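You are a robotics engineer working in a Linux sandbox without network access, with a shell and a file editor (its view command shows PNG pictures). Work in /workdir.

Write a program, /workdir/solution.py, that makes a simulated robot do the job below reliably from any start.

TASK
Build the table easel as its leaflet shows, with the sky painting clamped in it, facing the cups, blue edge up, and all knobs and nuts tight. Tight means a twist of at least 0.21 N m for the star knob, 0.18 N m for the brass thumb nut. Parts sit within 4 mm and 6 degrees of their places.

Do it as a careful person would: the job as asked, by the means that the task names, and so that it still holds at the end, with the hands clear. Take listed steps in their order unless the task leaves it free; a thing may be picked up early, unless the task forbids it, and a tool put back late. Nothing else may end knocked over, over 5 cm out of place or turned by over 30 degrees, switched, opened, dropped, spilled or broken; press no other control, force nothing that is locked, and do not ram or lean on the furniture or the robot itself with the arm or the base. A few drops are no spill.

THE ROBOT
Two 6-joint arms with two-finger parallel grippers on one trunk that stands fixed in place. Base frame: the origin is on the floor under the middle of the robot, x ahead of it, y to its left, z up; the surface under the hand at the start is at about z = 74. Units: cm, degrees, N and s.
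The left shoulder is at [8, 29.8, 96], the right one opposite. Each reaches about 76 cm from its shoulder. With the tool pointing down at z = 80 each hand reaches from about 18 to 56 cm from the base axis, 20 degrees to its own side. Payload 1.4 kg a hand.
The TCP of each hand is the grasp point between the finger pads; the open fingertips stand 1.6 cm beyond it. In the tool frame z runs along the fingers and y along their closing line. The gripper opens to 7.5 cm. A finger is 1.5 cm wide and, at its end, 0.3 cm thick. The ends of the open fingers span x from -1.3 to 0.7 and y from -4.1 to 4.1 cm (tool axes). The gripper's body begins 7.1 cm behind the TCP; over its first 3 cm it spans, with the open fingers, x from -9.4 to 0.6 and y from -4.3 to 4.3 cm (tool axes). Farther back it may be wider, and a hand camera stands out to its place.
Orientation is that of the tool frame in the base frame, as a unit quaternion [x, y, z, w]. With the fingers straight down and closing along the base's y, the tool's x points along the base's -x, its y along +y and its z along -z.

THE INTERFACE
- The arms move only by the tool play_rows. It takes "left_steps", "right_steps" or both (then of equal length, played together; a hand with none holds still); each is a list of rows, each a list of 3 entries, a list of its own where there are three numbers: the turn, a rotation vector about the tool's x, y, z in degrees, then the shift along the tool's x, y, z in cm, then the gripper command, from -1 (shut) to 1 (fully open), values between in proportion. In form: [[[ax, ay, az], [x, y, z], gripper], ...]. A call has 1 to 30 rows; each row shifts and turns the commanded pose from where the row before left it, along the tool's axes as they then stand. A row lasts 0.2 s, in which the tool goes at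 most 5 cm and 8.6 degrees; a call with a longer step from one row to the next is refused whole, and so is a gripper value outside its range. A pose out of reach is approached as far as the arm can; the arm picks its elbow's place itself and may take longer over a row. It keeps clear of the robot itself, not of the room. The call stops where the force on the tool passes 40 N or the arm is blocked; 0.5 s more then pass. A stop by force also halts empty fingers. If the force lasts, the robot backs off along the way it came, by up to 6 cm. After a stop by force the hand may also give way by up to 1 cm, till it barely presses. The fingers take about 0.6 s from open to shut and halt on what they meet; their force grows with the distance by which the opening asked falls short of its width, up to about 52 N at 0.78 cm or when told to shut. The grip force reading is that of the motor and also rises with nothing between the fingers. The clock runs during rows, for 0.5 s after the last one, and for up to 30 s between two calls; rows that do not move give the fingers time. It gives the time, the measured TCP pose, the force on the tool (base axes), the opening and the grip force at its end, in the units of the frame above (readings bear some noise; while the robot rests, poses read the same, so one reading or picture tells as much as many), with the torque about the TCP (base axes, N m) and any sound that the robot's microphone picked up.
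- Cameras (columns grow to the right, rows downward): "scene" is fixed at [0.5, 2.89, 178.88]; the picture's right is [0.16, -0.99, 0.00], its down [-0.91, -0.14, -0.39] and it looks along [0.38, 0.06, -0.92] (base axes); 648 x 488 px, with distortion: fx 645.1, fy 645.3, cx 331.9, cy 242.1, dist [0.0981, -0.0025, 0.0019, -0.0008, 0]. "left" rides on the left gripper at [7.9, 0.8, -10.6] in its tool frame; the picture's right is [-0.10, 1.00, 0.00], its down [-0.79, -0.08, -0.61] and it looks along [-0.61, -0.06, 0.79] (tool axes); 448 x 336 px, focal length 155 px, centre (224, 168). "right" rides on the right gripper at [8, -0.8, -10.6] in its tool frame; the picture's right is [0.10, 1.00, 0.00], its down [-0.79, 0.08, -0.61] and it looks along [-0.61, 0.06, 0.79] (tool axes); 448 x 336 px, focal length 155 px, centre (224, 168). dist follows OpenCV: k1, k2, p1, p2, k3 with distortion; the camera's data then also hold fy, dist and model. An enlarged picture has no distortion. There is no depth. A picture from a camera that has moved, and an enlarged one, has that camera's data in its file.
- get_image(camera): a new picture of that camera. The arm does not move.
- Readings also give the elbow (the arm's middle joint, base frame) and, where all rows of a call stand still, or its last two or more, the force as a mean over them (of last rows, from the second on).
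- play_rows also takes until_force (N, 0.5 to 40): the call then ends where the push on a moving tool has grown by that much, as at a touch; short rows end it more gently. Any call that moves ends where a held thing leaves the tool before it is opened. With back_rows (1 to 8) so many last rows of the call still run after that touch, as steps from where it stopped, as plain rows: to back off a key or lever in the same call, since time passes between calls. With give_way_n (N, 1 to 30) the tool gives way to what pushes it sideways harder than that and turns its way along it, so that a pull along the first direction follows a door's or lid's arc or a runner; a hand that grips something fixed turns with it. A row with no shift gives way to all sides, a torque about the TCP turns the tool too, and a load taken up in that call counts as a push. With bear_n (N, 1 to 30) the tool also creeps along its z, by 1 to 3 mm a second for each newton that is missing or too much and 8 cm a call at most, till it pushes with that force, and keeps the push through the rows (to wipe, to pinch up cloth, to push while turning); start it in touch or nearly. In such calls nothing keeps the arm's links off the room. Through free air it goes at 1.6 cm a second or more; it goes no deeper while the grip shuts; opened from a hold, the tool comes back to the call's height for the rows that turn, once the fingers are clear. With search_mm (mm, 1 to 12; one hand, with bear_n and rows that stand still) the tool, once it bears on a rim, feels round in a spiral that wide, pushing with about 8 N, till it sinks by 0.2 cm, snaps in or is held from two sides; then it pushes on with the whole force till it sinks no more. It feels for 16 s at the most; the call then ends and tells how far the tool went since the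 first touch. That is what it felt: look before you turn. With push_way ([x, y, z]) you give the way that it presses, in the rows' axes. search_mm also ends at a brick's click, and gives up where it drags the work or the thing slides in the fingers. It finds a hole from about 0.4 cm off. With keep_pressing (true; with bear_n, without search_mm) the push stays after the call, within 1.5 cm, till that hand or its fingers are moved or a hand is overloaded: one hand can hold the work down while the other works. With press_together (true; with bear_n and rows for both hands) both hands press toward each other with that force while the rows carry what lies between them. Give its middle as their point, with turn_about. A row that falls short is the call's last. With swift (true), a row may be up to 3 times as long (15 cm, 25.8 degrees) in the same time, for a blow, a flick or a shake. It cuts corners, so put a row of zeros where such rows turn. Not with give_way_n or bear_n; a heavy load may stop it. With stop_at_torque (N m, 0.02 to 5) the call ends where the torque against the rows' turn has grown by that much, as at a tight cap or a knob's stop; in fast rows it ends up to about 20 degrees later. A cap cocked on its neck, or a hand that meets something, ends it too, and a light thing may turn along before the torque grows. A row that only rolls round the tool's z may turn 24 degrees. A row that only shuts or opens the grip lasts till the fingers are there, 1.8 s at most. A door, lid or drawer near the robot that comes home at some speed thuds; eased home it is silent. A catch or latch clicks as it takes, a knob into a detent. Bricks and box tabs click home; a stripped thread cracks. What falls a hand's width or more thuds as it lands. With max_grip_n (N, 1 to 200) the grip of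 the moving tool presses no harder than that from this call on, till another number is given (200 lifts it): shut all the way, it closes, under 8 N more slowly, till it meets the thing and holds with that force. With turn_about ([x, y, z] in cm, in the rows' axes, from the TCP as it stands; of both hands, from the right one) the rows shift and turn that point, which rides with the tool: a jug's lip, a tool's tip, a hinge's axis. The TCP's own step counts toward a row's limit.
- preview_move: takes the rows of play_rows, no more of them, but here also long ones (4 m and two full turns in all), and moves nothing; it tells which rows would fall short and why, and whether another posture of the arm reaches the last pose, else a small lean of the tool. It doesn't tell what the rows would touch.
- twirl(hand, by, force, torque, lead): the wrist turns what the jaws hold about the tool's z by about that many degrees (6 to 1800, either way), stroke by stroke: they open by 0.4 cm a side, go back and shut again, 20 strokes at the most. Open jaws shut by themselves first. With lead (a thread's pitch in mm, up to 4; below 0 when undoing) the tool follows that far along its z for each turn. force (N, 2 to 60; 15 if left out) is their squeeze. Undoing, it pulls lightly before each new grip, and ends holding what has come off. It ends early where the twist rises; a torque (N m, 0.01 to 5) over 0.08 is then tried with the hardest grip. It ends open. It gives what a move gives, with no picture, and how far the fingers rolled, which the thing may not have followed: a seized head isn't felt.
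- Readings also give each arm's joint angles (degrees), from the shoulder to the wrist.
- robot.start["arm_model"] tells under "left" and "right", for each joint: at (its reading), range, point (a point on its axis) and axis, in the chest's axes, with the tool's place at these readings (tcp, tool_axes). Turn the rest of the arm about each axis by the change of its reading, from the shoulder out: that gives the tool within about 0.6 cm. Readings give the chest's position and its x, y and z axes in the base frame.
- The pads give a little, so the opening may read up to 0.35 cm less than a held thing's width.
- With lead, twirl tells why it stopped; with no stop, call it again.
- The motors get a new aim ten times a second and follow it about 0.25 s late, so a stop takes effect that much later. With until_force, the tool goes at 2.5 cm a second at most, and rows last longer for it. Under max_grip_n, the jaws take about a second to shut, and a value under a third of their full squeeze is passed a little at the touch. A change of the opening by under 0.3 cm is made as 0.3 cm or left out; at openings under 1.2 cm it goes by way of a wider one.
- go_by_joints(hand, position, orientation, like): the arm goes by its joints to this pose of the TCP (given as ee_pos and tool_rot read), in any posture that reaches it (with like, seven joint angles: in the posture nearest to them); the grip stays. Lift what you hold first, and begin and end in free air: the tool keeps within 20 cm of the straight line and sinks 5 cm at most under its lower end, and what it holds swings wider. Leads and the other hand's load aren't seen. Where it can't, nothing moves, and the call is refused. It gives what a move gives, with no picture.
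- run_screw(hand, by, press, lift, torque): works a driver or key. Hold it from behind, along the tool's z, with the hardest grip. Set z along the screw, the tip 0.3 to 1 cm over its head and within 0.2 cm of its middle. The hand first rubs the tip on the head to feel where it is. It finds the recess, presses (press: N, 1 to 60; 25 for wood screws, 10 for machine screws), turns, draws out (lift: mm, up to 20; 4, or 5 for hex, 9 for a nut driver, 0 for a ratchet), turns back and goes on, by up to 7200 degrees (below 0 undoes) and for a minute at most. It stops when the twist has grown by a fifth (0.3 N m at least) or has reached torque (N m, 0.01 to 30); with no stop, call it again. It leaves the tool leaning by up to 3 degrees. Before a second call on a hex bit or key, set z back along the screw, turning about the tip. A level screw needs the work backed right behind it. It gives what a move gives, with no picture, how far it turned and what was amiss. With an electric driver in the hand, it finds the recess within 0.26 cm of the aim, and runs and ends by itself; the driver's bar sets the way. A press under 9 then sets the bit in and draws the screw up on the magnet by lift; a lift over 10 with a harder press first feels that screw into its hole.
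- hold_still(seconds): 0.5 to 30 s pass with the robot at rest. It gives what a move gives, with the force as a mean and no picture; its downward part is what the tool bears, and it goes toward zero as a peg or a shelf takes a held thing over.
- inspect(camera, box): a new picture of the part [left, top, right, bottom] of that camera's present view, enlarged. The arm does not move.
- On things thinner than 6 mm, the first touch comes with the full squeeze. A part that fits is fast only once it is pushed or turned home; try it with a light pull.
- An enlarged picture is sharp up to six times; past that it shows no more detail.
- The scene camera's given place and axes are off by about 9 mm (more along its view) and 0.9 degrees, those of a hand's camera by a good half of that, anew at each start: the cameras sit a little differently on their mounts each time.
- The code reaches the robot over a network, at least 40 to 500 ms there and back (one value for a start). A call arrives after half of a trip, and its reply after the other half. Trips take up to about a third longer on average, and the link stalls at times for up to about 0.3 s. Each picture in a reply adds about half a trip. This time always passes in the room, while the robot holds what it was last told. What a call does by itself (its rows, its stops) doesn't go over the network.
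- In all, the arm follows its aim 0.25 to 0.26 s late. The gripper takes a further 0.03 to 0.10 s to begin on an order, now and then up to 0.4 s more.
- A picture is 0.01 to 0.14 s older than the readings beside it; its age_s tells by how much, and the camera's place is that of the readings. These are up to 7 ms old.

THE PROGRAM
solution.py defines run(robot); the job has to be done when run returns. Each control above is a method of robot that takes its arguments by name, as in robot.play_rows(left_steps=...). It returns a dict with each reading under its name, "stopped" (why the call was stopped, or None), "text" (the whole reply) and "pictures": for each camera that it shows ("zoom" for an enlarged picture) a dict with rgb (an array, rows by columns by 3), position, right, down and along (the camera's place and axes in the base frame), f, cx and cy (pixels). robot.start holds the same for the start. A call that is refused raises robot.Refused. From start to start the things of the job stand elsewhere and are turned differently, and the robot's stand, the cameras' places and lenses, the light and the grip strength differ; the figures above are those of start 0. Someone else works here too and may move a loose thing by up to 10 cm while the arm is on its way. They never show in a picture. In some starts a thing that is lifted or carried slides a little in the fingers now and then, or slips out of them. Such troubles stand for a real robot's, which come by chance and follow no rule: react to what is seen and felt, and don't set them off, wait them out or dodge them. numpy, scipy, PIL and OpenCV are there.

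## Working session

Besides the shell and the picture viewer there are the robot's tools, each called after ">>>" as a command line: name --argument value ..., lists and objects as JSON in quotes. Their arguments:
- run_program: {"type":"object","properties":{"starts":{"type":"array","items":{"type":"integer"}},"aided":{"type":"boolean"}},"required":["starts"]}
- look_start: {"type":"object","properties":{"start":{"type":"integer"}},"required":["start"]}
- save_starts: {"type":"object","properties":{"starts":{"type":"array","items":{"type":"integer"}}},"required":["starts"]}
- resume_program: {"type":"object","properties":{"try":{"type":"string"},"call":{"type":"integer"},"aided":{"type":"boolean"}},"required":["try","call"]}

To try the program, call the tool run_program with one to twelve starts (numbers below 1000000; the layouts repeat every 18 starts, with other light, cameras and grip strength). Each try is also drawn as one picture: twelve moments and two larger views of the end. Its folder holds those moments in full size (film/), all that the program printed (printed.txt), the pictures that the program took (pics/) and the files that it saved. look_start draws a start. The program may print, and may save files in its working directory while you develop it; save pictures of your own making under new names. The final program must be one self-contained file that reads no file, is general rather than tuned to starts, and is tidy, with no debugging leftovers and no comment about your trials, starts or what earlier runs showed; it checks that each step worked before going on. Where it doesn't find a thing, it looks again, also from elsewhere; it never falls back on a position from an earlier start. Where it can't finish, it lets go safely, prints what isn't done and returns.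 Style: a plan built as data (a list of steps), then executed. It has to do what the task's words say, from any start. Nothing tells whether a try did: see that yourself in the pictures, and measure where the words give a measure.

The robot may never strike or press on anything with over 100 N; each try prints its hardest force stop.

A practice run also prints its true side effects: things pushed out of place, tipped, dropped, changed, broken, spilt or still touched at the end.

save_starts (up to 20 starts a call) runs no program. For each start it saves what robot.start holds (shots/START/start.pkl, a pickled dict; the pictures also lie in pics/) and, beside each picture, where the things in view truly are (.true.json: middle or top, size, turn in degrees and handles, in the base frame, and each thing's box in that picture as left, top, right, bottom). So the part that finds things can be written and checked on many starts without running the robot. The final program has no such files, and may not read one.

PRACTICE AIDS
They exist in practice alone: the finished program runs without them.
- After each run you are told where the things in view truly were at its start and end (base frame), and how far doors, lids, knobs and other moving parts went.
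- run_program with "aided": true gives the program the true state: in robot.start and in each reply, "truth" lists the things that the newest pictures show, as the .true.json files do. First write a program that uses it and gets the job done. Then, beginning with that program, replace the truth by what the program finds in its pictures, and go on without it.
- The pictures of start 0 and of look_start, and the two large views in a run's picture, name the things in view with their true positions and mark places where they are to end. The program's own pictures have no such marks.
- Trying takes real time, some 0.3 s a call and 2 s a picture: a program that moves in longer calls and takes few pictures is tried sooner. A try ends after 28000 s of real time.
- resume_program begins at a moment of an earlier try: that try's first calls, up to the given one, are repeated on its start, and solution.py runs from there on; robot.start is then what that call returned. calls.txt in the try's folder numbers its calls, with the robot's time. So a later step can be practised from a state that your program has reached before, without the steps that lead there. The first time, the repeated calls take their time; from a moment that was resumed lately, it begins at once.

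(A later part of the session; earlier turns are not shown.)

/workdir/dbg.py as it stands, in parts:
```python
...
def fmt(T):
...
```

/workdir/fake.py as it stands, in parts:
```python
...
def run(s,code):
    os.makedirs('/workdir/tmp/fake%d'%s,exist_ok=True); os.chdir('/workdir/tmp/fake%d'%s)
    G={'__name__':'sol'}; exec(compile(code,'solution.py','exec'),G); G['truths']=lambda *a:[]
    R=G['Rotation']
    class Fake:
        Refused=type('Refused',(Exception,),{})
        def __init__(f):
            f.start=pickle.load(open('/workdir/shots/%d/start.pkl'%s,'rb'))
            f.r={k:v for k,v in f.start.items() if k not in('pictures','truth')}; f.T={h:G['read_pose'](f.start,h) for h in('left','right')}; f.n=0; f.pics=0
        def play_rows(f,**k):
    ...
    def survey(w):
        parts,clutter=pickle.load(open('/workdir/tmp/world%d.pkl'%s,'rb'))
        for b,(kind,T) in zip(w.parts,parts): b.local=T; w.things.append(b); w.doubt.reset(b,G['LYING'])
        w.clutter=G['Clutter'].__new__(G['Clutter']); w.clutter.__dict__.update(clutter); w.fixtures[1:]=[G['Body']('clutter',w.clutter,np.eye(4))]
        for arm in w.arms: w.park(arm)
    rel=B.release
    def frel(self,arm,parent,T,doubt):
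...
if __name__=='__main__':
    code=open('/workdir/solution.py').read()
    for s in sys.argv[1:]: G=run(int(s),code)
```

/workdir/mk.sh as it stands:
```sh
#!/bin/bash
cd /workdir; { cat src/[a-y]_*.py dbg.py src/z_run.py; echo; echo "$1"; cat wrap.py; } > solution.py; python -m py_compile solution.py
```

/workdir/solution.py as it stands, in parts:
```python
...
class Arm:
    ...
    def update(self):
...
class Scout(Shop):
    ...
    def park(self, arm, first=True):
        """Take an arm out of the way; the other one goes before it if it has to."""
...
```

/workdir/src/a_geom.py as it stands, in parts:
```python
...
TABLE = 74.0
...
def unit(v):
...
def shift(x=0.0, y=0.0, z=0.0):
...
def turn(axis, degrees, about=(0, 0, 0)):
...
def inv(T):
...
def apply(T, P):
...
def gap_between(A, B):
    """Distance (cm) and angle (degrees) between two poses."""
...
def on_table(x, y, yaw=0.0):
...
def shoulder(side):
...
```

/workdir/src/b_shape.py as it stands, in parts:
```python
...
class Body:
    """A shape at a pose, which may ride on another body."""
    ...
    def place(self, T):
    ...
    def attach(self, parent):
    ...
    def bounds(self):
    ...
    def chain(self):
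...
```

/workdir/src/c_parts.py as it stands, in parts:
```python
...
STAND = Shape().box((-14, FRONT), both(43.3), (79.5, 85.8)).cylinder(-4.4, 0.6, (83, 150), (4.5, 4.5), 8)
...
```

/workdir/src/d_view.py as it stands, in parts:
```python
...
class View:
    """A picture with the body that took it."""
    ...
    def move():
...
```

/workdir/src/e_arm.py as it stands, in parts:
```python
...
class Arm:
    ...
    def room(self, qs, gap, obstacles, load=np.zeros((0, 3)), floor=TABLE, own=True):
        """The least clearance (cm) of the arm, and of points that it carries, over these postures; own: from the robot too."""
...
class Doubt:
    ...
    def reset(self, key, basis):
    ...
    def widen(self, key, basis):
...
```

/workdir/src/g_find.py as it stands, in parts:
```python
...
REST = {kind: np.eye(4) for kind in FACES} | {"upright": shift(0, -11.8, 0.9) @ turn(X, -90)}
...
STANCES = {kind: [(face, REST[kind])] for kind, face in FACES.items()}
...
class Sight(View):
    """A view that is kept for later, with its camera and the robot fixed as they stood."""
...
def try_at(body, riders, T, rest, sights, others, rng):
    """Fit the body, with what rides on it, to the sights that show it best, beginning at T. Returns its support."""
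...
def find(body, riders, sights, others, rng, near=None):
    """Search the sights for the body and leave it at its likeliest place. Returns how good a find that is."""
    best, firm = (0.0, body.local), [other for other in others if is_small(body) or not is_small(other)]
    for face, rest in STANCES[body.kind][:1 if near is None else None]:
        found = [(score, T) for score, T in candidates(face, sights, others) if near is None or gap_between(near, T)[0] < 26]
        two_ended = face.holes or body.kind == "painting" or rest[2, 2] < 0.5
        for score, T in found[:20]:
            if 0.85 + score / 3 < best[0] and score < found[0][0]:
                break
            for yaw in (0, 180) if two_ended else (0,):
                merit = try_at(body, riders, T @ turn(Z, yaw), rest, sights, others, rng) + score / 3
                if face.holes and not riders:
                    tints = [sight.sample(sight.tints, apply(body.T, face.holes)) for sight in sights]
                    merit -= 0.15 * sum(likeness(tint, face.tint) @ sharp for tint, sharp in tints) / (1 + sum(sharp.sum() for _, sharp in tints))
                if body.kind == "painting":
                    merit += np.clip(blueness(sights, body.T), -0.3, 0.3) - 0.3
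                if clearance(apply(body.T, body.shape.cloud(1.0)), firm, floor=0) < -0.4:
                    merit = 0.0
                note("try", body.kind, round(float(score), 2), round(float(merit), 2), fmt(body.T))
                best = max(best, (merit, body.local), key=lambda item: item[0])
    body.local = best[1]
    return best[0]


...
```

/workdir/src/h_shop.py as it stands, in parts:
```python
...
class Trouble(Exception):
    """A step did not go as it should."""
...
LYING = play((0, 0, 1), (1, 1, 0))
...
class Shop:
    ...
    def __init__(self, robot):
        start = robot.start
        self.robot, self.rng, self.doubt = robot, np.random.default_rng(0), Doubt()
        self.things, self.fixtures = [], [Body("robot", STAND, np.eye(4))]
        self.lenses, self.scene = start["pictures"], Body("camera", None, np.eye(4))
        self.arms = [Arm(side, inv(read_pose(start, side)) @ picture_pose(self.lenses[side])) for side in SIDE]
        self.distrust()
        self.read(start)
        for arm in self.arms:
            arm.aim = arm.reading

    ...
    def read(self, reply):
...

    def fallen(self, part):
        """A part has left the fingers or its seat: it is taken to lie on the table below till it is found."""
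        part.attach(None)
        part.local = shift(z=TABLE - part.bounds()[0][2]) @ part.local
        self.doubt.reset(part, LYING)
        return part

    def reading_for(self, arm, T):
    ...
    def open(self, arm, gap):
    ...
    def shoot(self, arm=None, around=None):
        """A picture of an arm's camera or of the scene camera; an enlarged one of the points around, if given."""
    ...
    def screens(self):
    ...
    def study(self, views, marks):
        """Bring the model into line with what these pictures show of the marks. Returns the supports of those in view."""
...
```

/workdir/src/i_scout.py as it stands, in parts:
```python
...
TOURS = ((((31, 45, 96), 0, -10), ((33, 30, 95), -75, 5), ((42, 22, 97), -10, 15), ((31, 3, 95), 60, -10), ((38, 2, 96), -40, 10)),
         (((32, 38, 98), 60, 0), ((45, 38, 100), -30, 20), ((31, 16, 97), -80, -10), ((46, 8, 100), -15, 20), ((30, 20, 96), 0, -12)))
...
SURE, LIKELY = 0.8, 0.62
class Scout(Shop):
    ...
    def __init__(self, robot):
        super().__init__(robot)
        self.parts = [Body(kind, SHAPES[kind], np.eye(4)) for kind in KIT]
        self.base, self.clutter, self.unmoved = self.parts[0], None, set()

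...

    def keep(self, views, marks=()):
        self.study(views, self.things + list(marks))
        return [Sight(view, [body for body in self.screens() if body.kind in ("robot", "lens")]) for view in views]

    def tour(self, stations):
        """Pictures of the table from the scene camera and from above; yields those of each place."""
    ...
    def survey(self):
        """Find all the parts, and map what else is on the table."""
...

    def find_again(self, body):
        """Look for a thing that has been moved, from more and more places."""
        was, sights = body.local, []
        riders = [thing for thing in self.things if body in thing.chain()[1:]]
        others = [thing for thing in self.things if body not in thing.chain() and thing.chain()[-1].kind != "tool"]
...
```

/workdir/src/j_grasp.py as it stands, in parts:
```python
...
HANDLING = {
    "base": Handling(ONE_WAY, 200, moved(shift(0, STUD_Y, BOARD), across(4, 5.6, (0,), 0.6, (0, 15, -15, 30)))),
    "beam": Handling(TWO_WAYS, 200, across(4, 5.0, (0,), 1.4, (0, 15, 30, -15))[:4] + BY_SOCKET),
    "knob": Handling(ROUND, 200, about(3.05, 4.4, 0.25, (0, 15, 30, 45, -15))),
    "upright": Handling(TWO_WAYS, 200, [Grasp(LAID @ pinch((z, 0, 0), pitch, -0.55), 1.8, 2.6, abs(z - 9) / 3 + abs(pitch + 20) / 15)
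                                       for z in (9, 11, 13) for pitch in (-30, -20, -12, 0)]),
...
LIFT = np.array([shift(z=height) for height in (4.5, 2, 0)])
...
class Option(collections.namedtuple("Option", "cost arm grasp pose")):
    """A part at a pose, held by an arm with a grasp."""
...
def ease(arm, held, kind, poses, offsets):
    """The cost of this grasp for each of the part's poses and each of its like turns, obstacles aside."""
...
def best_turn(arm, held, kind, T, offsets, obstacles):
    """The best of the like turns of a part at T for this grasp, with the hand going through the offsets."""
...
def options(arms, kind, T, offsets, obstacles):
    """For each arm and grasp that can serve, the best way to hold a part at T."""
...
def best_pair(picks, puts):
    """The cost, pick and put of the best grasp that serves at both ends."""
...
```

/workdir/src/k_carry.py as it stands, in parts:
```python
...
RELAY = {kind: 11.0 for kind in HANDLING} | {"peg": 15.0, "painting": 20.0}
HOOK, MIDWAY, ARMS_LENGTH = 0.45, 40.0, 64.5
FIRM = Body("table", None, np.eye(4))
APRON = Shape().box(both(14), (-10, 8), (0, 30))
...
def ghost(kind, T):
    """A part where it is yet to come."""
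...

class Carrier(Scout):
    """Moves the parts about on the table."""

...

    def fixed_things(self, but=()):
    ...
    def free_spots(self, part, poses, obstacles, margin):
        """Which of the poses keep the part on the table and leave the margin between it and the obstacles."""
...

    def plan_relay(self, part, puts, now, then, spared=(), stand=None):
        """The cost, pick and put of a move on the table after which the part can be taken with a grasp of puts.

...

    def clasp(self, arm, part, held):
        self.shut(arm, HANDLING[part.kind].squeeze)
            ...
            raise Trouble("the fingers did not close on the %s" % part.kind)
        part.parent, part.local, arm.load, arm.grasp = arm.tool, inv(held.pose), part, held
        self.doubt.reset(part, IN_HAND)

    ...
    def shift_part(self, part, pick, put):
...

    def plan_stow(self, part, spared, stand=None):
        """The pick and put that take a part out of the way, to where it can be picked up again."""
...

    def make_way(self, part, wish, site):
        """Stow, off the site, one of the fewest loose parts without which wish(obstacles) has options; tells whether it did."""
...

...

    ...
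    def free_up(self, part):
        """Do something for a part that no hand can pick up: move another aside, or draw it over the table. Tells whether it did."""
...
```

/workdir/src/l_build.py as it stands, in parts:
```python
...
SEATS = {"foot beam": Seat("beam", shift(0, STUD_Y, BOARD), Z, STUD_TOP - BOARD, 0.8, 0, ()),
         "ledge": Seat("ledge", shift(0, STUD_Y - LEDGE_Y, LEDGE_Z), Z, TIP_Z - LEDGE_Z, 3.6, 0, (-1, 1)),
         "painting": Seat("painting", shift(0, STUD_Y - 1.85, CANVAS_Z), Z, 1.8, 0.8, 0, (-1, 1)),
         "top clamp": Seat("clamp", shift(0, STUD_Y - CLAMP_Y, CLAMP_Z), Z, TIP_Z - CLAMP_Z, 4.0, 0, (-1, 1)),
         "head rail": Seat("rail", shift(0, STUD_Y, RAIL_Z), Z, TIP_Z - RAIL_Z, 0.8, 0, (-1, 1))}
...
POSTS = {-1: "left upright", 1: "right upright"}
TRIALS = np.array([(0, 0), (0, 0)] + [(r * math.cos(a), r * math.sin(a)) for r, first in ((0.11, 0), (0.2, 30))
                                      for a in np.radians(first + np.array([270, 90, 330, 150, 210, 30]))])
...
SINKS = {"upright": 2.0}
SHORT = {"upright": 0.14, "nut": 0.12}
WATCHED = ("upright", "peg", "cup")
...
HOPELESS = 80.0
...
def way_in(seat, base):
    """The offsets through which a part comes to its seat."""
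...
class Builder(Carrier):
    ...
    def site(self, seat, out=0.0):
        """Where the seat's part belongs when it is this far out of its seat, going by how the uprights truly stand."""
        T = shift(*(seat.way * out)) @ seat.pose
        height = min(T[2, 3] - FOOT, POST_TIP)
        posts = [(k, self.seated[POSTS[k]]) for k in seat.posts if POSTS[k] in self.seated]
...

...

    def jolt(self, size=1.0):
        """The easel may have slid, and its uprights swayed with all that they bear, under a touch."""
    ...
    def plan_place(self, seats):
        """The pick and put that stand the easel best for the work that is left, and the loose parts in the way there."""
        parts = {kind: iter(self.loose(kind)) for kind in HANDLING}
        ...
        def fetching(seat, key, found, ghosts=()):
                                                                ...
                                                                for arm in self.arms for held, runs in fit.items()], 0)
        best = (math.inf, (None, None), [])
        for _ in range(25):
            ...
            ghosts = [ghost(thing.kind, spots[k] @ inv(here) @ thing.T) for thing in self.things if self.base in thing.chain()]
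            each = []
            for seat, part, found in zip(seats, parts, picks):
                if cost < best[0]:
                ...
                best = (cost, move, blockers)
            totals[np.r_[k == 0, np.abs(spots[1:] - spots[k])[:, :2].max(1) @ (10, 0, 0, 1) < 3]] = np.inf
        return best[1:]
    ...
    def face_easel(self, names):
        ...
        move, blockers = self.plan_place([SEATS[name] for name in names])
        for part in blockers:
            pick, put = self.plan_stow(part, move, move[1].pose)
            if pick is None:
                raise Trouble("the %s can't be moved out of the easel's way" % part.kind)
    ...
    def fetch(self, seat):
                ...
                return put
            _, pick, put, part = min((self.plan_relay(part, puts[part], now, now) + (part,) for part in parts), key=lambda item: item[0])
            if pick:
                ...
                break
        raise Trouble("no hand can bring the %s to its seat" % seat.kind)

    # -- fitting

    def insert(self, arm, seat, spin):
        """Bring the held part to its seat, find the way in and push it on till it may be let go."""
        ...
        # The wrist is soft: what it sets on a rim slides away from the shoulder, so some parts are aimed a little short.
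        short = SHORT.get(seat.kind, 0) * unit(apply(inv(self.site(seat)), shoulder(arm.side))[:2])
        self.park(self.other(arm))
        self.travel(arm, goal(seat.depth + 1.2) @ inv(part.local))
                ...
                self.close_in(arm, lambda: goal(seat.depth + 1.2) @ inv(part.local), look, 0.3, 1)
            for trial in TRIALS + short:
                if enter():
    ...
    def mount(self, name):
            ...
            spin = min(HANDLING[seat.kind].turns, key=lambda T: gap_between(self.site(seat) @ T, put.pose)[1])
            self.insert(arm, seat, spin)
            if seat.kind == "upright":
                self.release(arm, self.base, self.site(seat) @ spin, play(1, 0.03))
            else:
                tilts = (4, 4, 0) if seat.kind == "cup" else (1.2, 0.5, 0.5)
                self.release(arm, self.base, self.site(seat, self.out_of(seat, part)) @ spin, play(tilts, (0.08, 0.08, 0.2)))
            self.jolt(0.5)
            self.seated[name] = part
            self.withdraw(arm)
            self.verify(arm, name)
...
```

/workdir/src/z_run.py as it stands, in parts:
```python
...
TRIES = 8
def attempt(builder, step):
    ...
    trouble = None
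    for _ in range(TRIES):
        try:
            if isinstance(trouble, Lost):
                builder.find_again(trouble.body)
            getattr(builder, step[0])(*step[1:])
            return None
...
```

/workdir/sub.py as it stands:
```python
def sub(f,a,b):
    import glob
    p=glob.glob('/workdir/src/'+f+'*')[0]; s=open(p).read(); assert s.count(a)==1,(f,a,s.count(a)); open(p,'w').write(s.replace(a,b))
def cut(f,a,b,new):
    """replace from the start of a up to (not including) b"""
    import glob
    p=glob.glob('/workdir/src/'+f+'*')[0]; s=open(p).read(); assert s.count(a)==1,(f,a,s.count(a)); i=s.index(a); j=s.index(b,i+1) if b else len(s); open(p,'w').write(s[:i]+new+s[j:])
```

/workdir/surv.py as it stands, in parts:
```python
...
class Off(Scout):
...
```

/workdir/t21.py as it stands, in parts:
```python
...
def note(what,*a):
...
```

```bash
cd /workdir; cat > ed10.py <<'E'
exec(open('sub.py').read())
# --- entries
cut('l_','TRIALS = np.array','MOUTH =','''# Where to try for the way in, toward the shoulder and sideways.
TRIALS = np.array([(0, 0), (0.1, 0), (0, 0), (0.03, 0.1), (0.03, -0.1), (-0.1, 0), (0.14, 0.1), (0.14, -0.1), (0.2, 0),
                   (-0.08, 0.12), (-0.08, -0.12), (0, 0.2), (0, -0.2), (-0.2, 0)])
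''')
sub('l_','SHORT = {"upright": 0.14, "nut": 0.12}','SHORT = {"upright": 0.18, "nut": 0.2}')
sub('l_','''going by how the uprights truly stand."""
        T = shift(*(seat.way * out)) @ seat.pose
''','''going by how its bearers truly stand."""
        T = shift(*(seat.way * out)) @ seat.pose
        if seat.kind == "upright":
            return self.base.T @ shift(*(self.seated["foot beam"].local - SEATS["foot beam"].pose)[:2, 3]) @ T
''')
sub('l_','''        short = SHORT.get(seat.kind, 0) * unit(apply(inv(self.site(seat)), shoulder(arm.side))[:2])
''','''        x, y = unit(apply(inv(self.site(seat)), shoulder(arm.side))[:2])
        trials = (TRIALS + (SHORT.get(seat.kind, 0), 0)) @ [(x, y), (-y, x)]
''')
sub('l_','for trial in TRIALS + short:','for trial in trials:')
# --- relays
cut('k_','    def plan_relay','    def clasp','''    def plan_relay(self, part, puts, now, then, spared=(), stand=None, margin=2.2):
        """The cost, pick and put of a move on the table after which the part can be taken with a grasp of puts.

        It is to be out of the way of the spared options, and of the easel where that stands or is to stand."""
        now, then = ([body for body in bodies if body is not part] for bodies in (now, then))
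        picks, best = self.picks(part, now), (math.inf, None, None)
        if not picks or not puts:
            return best
        spots = np.array([on_table(x, y, 0) @ T for x in range(21, 58, 3) for y in range(-39, 52, 3) for T in LAYINGS[part.kind]])
        eases = {key: key[1].cost + ease(*key, part.kind, spots, LIFT[::2]).min(1) for key in {**picks, **puts}}
        gives, takes = (np.array([option.cost + eases[key] for key, option in found.items()]) for found in (picks, puts))
        costs = gives.min(0) + takes.min(0) + np.linalg.norm(spots[:, :3, 3] - part.T[:3, 3], axis=1) / 40
        order = np.argsort(costs)[:np.isfinite(costs).sum()]
        if len(order):
            apron = Body("room", APRON, self.base.T if stand is None else stand)
            order = order[self.free_spots(part, spots[order], list({*now, *then, apron}), margin)]
        order = (k for k in order[:600] if all(option.room([ghost(part.kind, spots[k])]) > 1.5 for option in spared))
        for k in itertools.islice(order, 80):
            if costs[k] > best[0] - 1:
                break
            give, take = list(picks)[gives[:, k].argmin()], list(puts)[takes[:, k].argmin()]
            put = best_turn(*give, part.kind, spots[k], LIFT, now)
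            cost = picks[give].cost + give[1].cost + put.cost + puts[take].cost + take[1].cost
            if cost < best[0]:
                best = min(best, (cost + best_turn(*take, part.kind, spots[k], LIFT, then).cost, picks[give], put), key=lambda item: item[0])
        return best

''')
sub('k_','''FIRM = Body(''','''LAYINGS = {kind: [turn(Z, yaw) @ REST[kind] for yaw in range(0, 360 // len(handling.turns), 15)] for kind, handling in HANDLING.items()}
LAYINGS["upright"] = [turn(Z, yaw) @ REST["upright"] for yaw in range(0, 360, 15)]
LAYINGS["peg"] += [turn(Z, yaw) @ STANCES["peg"][1][1] for yaw in range(0, 360, 45)]
FIRM = Body(''')
cut('k_','    def plan_stow','    def make_way','''    def plan_stow(self, part, spared, stand=None, puts=None):
        """The pick and put that take a part out of the way, to where it can be picked up again: for the puts, if it may be."""
        things = self.fixed_things()
        for wish, margin in itertools.product((puts, any_hold(self.arms, part.kind)), MARGINS):
            _, pick, put = self.plan_relay(part, wish, things, things, spared, stand, margin)
            if pick:
                break
        return pick, put

''')
sub('k_','stand=None, margin=2.2)','stand=None, margin=MARGINS[0])')
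sub('k_','HOOK, MIDWAY, ARMS_LENGTH = 0.45, 40.0, 64.5\n','HOOK, MIDWAY, ARMS_LENGTH, MARGINS = 0.45, 40.0, 64.5, (2.2, 1.0)\n')
sub('k_','''class Carrier(Scout):''','''def any_hold(arms, kind):
    return {(arm, held): Option(0.0, arm, held, None) for arm in arms for held in HANDLING[kind].grasps}


class Carrier(Scout):''')
sub('l_','''and the loose parts in the way there."""''','''and the puts of the loose parts in the way there."""''')
cut('l_','            each = []\n','            totals[np.r_[k == 0','''            wishes = {}
            for seat, part, found in zip(seats, parts, picks):
                if cost < best[0]:
                    others = [other for other in others if other is not part]
                    puts = options(self.arms, seat.kind, spots[k] @ seat.pose, way_in(seat, spots[k]), others + ghosts + self.fixtures)
                    cost += min([HOPELESS] + [put.cost + fetching(seat, key, found, ghosts) for key, put in puts.items()])
                    ghosts.append(ghost(seat.kind, spots[k] @ seat.pose))
                    wishes[part] = puts
            note("place", fmt(spots[k]), round(totals[k], 1), round(cost, 1), [part.kind for part in blockers])
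            if cost < best[0] and all(self.plan_stow(part, move, spots[k])[0] for part in blockers):
                best = (cost, move, {part: wishes[part] for part in blockers})
''')
sub('l_','best = (math.inf, (None, None), [])','best = (math.inf, (None, None), {})')
sub('l_','''        for part in blockers:
            pick, put = self.plan_stow(part, move, move[1].pose)
''','''        for part, puts in blockers.items():
            pick, put = self.plan_stow(part, move, move[1].pose, puts)
''')
cut('l_','            _, pick, put, part = min((self.plan_relay(part, puts[part], now, now)','        raise Trouble("no hand can bring','''            if not any(self.bring_on(part, seat, puts[part]) for part in sorted(parts, key=lambda part: not self.picks(part, now))):
                break
''')
sub('l_','''    # -- fitting
''','''    def bring_on(self, part, seat, puts):
        """Do something for a part that can't go straight from where it is to the seat; tells whether it did."""
        now = self.fixed_things()
        picks = self.picks(part, now)
        idle = {arm for arm, _ in puts} - {arm for arm, _ in picks}
        for wish, margin in itertools.product((puts, any_hold(idle, part.kind)), MARGINS):
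            _, pick, put = self.plan_relay(part, wish, now, now, margin=margin)
            if pick:
                self.shift_part(part, pick, put)
                return True
        return (puts and not picks and self.free_up(part)
                or self.make_way(part, lambda others: best_pair(self.picks(part, others), self.puts(seat, others))[1:], None))

    # -- fitting
''')
# --- dropped things
sub('h_','''        """A part has left the fingers or its seat: it is taken to lie on the table below till it is found."""
        part.attach(None)
        part.local = shift(z=TABLE - part.bounds()[0][2]) @ part.local
''','''        """A part has left the fingers or its seat: till it is found, it is taken to be back in its place or on the table below."""
        part.attach(None)
        back = np.linalg.norm((part.local - self.taken_from[part])[:2, 3]) < 2.5
        part.local = self.taken_from[part] if back else shift(z=TABLE - part.bounds()[0][2]) @ part.local
''')
sub('h_','''self.things, self.fixtures = [], [Body("robot", STAND, np.eye(4))]''','''self.things, self.fixtures, self.taken_from = [], [Body("robot", STAND, np.eye(4))], {}''')
sub('k_','''        part.parent, part.local, arm.load, arm.grasp = arm.tool''','''        self.taken_from[part] = part.T
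        part.parent, part.local, arm.load, arm.grasp = arm.tool''')
sub('l_','''    def jolt(self''','''    def fallen(self, part):
        if part not in self.seated.values():
            return super().fallen(part)
        part.attach(self.base)
        raise Trouble("the fingers slid off the %s" % part.kind)

    def jolt(self''')
sub('l_','''            self.insert(arm, seat, spin)
''','''            try:
                self.insert(arm, seat, spin)
            except Lost as lost:
                if lost.body is not part or np.linalg.norm((part.T - self.site(seat))[:2, 3]) > 1:
                    raise
                # It has slipped right over its seat, so it may have dropped home.
                arm.load = part
                part.place(self.site(seat, seat.rest))
''')
# --- finding again
cut('i_','    def find_again',None,'''    def look_round(self):
        """Look over the table afresh."""
        for thing in self.things:
            if thing.parent is None:
                self.doubt.widen(thing, LYING * (1.5, 0.5, 0.5))
        for views in self.tour(TOURS[0]):
            self.study(views, self.things)

    def find_again(self, body):
        """Look for a thing that has been moved, from more and more places; from still more, if it was sought before."""
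        riders = [thing for thing in self.things if body in thing.chain()[1:]]
        others = [thing for thing in self.things if body not in thing.chain() and thing.chain()[-1].kind != "tool"]
        tall = [thing for thing in others if thing.bounds()[1][2] > TABLE + 6.5]
        was, sights = body.local, self.keep([self.shoot(arm) for arm in self.arms], screens=tall)
        self.searches[body] += 1
        for stations, least in zip(TOURS, (SURE, LIKELY)):
            for views in self.tour(stations):
                sights += self.keep(views, screens=tall)
                if len(sights) < min(3 + 3 * self.searches[body], 14):
                    continue
                merit = find(body, riders, sights, others, self.rng, was)
                note("again", body.kind, round(float(merit), 2), fmt(body.T), fmt(was))
                if merit > least:
                    if gap_between(was, body.local)[0] < 0.6:
                        self.unmoved.add(body)
                    return self.doubt.reset(body, LYING * (1.5, 0.5, 0.5))
                body.local = was
        raise Trouble("the %s is nowhere to be seen" % body.kind)
''')
sub('i_','''    def keep(self, views, marks=()):
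        self.study(views, self.things + list(marks))
        return [Sight(view, [body for body in self.screens() if body.kind in ("robot", "lens")]) for view in views]''',
'''    def keep(self, views, marks=(), screens=()):
        self.study(views, self.things + list(marks))
        return [Sight(view, [body for body in self.screens() if body.kind in ("robot", "lens") or body in screens]) for view in views]''')
sub('i_','self.base, self.clutter, self.unmoved = self.parts[0], None, set()','self.base, self.clutter, self.unmoved, self.searches = self.parts[0], None, set(), collections.Counter()')
sub('g_','''    for face, rest in STANCES[body.kind][:1 if near is None else None]:
''','''    stances, upright = STANCES[body.kind][:1 if near is None else None], near is not None and body.kind == "painting"
    for face, rest in stances[int(near[2, 3] < TABLE + 0.4):][:1] if upright else stances:
''')
sub('g_','''            for yaw in (0, 180) if two_ended else (0,):
                merit = try_at(body, riders, T @ turn(Z, yaw), rest, sights, others, rng) + score / 3
''','''            for yaw in (180 * (T[:3, 0] @ near[:3, 0] < 0),) if upright else (0, 180) if two_ended else (0,):
                merit = try_at(body, riders, T @ turn(Z, yaw), rest, sights, others, rng) + score / 3
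                if near is not None:
                    merit -= gap_between(near, body.local)[0] / 250
''')
sub('g_','''                if body.kind == "painting":
                    merit += np''','''                if body.kind == "painting" and not upright:
                    merit += np''')
sub('z_','''    for _ in range(TRIES):
        try:
            if isinstance(trouble, Lost):
                builder.find_again(trouble.body)
''','''    for k in range(TRIES):
        try:
            if isinstance(trouble, Lost):
                builder.find_again(trouble.body)
            elif k % 3 == 2:
                builder.look_round()
''')
E
python ed10.py && sed -i 's/stances, upright = /stances, faced = /; s/\[:1\] if upright else stances/[:1] if faced else stances/; s/< 0),) if upright else/< 0),) if faced else/; s/"painting" and not upright/"painting" and not faced/' src/g_find.py && ./mk.sh && cat allfake.sh; grep -n "def find" -A32 src/g_find.py
```

```text
export OMP_NUM_THREADS=1; cd /workdir; L="${@:-0 1 2 3 4 5 6 7 8 9 10 11 12 13 14 15 16 17}"; echo $L | tr ' ' '\n' | xargs -P 2 -I{} sh -c 'python fake.py {} > tmp/f{}.txt 2>&1'; for s in $L; do cat tmp/f$s.txt | uniq -f2 | head -${N:-12}; done
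130:def find(body, riders, sights, others, rng, near=None):
131-    """Search the sights for the body and leave it at its likeliest place. Returns how good a find that is."""
132-    best, firm = (0.0, body.local), [other for other in others if is_small(body) or not is_small(other)]
133-    stances, faced = STANCES[body.kind][:1 if near is None else None], near is not None and body.kind == "painting"
134-    for face, rest in stances[int(near[2, 3] < TABLE + 0.4):][:1] if faced else stances:
135-        found = [(score, T) for score, T in candidates(face, sights, others) if near is None or gap_between(near, T)[0] < 26]
136-        two_ended = face.holes or body.kind == "painting" or rest[2, 2] < 0.5
137-        for score, T in found[:20]:
138-            if 0.85 + score / 3 < best[0] and score < found[0][0]:
139-                break
140-            for yaw in (180 * (T[:3, 0] @ near[:3, 0] < 0),) if faced else (0, 180) if two_ended else (0,):
141-                merit = try_at(body, riders, T @ turn(Z, yaw), rest, sights, others, rng) + score / 3
142-                if near is not None:
143-                    merit -= gap_between(near, body.local)[0] / 250
144-                if face.holes and not riders:
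145-                    tints = [sight.sample(sight.tints, apply(body.T, face.holes)) for sight in sights]
146-                    merit -= 0.15 * sum(likeness(tint, face.tint) @ sharp for tint, sharp in tints) / (1 + sum(sharp.sum() for _, sharp in tints))
147-                if body.kind == "painting" and not faced:
148-                    merit += np.clip(blueness(sights, body.T), -0.3, 0.3) - 0.3
149-                if clearance(apply(body.T, body.shape.cloud(1.0)), firm, floor=0) < -0.4:
150-                    merit = 0.0
151-                note("try", body.kind, round(float(score), 2), round(float(merit), 2), fmt(body.T))
152-                best = max(best, (merit, body.local), key=lambda item: item[0])
153-    body.local = best[1]
154-    return best[0]
155-
156-
157-def opened(mask, size):
158-    """The mask without what is narrower than the size."""
159-    return binary_opening(mask, np.ones((size, size)))
160-
161-
162-class Clutter:
```

```bash
cd /workdir; pkill xargs; pkill -f t21.py; cat surv.py | head -60; cat t42.py; (K='TROUBLE|Error|File|LIMIT|shift|STEP 24' ./allfake.sh 1 7)
```

```text
exec(open('/workdir/dev.py').read())
def load(s):
    """the survey part of the replies of the latest try on start s that began with one"""
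    for d in sorted(glob.glob('/workdir/runs/*_start%d'%s),reverse=True):
        L=open(d+'/log.txt').read()
        if d.split('/')[-1]>'033' and 'STEP 0' not in L: continue
        m=__import__('re').search(r'#(\d+) (STEP 1|TROUBLE)',L); last=int(m[1]) if m else 10**9
        f=open(d+'/replies.pkl','rb'); out=[]
        while len(out)<=last:
            try: n,k,r=pickle.load(f)
            except EOFError: break
            for p in r['pictures'].values(): p['rgb']=cv2.imdecode(p['rgb'],1)
            out.append((n,k,r))
        return out
def note(*a): pass
def fmt(T): return "%s %.0f"%(T[:3,3].round(1),heading(T))
class R0:
    def __init__(s,start): s.start=start
class Off(Scout):
    def __init__(w,s):
        w.L=load(s); super().__init__(R0(w.L[0][2])); w.i=1
    def tour(w,stations):
        scene=[]; hands=0
        while w.i<len(w.L):
            n,k,r=w.L[w.i]
            if n=='inspect' and k['camera']=='scene' and hands: return
            w.i+=1
            if n=='inspect' and k['camera']=='scene': scene.append(View(r['pictures']['zoom'],w.scene)); continue
            if scene: yield scene; scene=[]
            if n=='play_rows': w.read(r)
            elif k['camera']!='scene':
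                arm=w.arms[k['camera']=='right']; hands=1; yield [View(r['pictures'][arm.side],arm.camera)]
exec(open('/workdir/surv.py').read().replace('class Off(Scout)','class Off(Builder)'))
import pickle
s=int(sys.argv[1]); W=Off(s); W.survey()
part=W.loose('beam')[0]; print(fmt(part.T),fmt(W.fixtures[0].T),overhang(part))
slide = [shift(overhang(part), 0, height) for height in (4.5, 0.4) if overhang(part)]
offsets = np.array(slide+[over(part, lift[2, 3]) for lift in LIFT]); obs=W.fixed_things([part]); puts=W.puts(SEATS['foot beam'],obs)
if slide: print('slide room',clearance(apply(slide[1] @ part.T, part.shape.cloud(1.0)), [body for body in obs if body.kind in HANDLING], floor=0))
for arm in W.arms:
    for i,g in list(enumerate(HANDLING['beam'].grasps))[4:]:
        for T in TWO_WAYS:
            qs=[arm.joints_for(o@part.T@T@g.pose,1) for o in offsets]
            if slack(np.array(qs)).min()>-5: print(arm.side,i,(part.T@T@g.pose)[:3,3].round(1),'slack %.0f'%slack(np.array(qs)).min(),'own',[round(arm.room([q],7.5,[]),2) for q in qs],'stand %.2f'%arm.room(qs,7.5,W.fixtures[:1],own=False),'all %.2f'%arm.room(qs,7.5,obs,own=False),'strain %.1f'%strain(arm,offsets@part.T@T@g.pose),(arm,g) in puts, [(b.kind,round(arm.room(qs,7.5,[b],own=False),2)) for b in obs if arm.room(qs,7.5,[b],own=False)<0.3])
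print(W.picks(part,obs)); print(W.plan_drag(part,obs))
The easel is built.
== 1 41s sim 1465 pics 356 calls 533
 420 #158 shift clamp left 3 [54.  9. 74.] [  0.   0. -75.]
 470 #172 shift base right 1 [40.  2. 74.] [  0.   0. -60.]
 750 #248 shift ledge left 6 [48. 42. 74.] [  0.   0. -15.]
1450 #529 STEP 24 stand_clear  cpu 40
The easel is built.
== 7 91s sim 1466 pics 359 calls 535
 378 #150 shift painting right 6 [ 48. -12.  74.] [  -0.   -0. -165.]
 432 #168 shift base left 0 [36. 20. 74.] [  0.   0. -50.]
 470 #181 shift ledge left 6 [42. 51. 74.] [  0.   0. -30.]
 500 #192 shift painting right 6 [27. -9. 74.] [ -0.  -0. -90.]
1455 #533 STEP 24 stand_clear  cpu 90
```

```bash
cd /workdir; cat > t48.py <<'E'
exec(open('/workdir/surv.py').read().replace('class Off(Scout)','class Off(Builder)'))
import time
s=int(sys.argv[1]); W=Off(s); W.survey()
def shoot(arm=None,around=None):
    return View(W.L[0][2]['pictures'][arm.side],arm.camera)
W.shoot=shoot
rng=np.random.default_rng(1)
for part in W.parts:
    if part.kind not in sys.argv[2:]: continue
    T=part.local; a=rng.uniform(0,360); part.local=shift(*(turn(Z,a)[:3,0]*rng.uniform(3,9)))@T; W.i=1; W.read(W.L[0][2]); t=time.time()
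    try: W.find_again(part); print(s,part.kind,'%.2f %.0f'%gap_between(T,part.local),'%.0fs'%(time.time()-t),W.i,flush=True)
    except Trouble as e: print(s,part.kind,e)
    part.local=T
E
export OMP_NUM_THREADS=1; (python t48.py 133 painting nut peg knob cup upright > tmp/a.txt 2>&1 & python t48.py 137 painting base beam ledge clamp rail nut > tmp/b.txt 2>&1; wait); cat tmp/a.txt tmp/b.txt
```

```text
133 upright 0.01 0 3s 10
133 upright 0.00 0 3s 10
133 painting 0.01 0 3s 10
133 cup 0.01 0 2s 10
133 cup 0.00 0 2s 10
133 knob 0.01 0 2s 10
133 knob 0.02 0 2s 10
133 nut 0.01 0 3s 10
133 nut the nut is nowhere to be seen
133 peg 0.00 0 4s 10
133 peg 0.00 0 7s 11
137 base 0.01 0 3s 10
137 beam 0.00 0 3s 10
137 ledge 0.00 0 3s 10
137 clamp 0.00 0 4s 10
137 rail 0.00 0 3s 10
137 painting 0.03 0 4s 10
137 nut 0.00 0 3s 10
137 nut 0.00 0 3s 10
```

```bash
cd /workdir; python - <<'E'
s=open('fake.py').read()
s=s.replace("""        for arm in w.arms: w.park(arm)
    rel=""","""        if 'FUZZ' in os.environ:
            rng=np.random.default_rng(1000*s+int(os.environ['FUZZ']))
            for arm in w.arms: arm.errors[:]=0.8*rng.normal(size=len(arm.errors)); arm.update()
            for b in w.parts: b.local=G['shift'](*rng.normal(0,.1,2))@b.local@G['turn'](G['Z'] if b.kind!='upright' else G['Y'],rng.normal(0,.4))
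            for b in (w.parts[1],w.parts[rng.integers(16)])[rng.integers(2):]:
                for _ in range(100):
                    T=G['shift'](*(G['turn'](G['Z'],rng.uniform(0,360))[:3,0]*rng.uniform(2,10)))@b.local
                    if w.free_spots(b,T[None],w.fixed_things([b]),0.6)[0] and T[0,3]<max(60,b.local[0,3]): G['say']('moved',b.kind,G['fmt'](b.local),G['fmt'](T)); b.local=T; break
        for arm in w.arms: w.park(arm)
    rel=""")
s=s.replace("os.makedirs('/workdir/tmp/fake%d'%s,exist_ok=True); os.chdir('/workdir/tmp/fake%d'%s)","d='/workdir/tmp/fake%d'%s+('_'+os.environ['FUZZ'] if 'FUZZ' in os.environ else ''); os.makedirs(d,exist_ok=True); os.chdir(d)")
s=s.replace("code=open('/workdir/solution.py').read()","code=open(os.environ.get('SRC','/workdir/solution.py')).read()")
open('fake.py','w').write(s)
E
cat > fuzz.sh <<'E'
export OMP_NUM_THREADS=1; cd /workdir; cp solution.py tmp/fuzzsol.py; export SRC=/workdir/tmp/fuzzsol.py K='TROUBLE|Error|File|LIMIT|moved'
for f in $@; do for l in 0 1 2 3 4 5 6 7 8 9 10 11 12 13 14 15 16 17; do FUZZ=$f nice -n 15 timeout 900 python fake.py $l > tmp/z${l}_$f.txt 2>&1; done; done
E
chmod +x fuzz.sh; FUZZ=1 K='TROUBLE|Error|File|LIMIT|moved' python fake.py 2; (setsid nohup ./fuzz.sh 1 2 3 4 5 > /dev/null 2>&1 &); cp -r src bak/src_$(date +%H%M)
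```

```text
The easel is built.
== 2 78s sim 1454 pics 370 calls 582
   0 #0 moved beam [26.67 21.33 74.  ] [ 0.   0.  85.8] [25.09 16.8  74.  ] [ 0.   0.  85.8]
   0 #0 moved upright [28.88 44.25 74.9 ] [-69.5  69.  -69. ] [26.16 42.22 74.9 ] [-69.5  69.  -69. ]
 594 #220 TROUBLE mount there is no free way for the right arm
```

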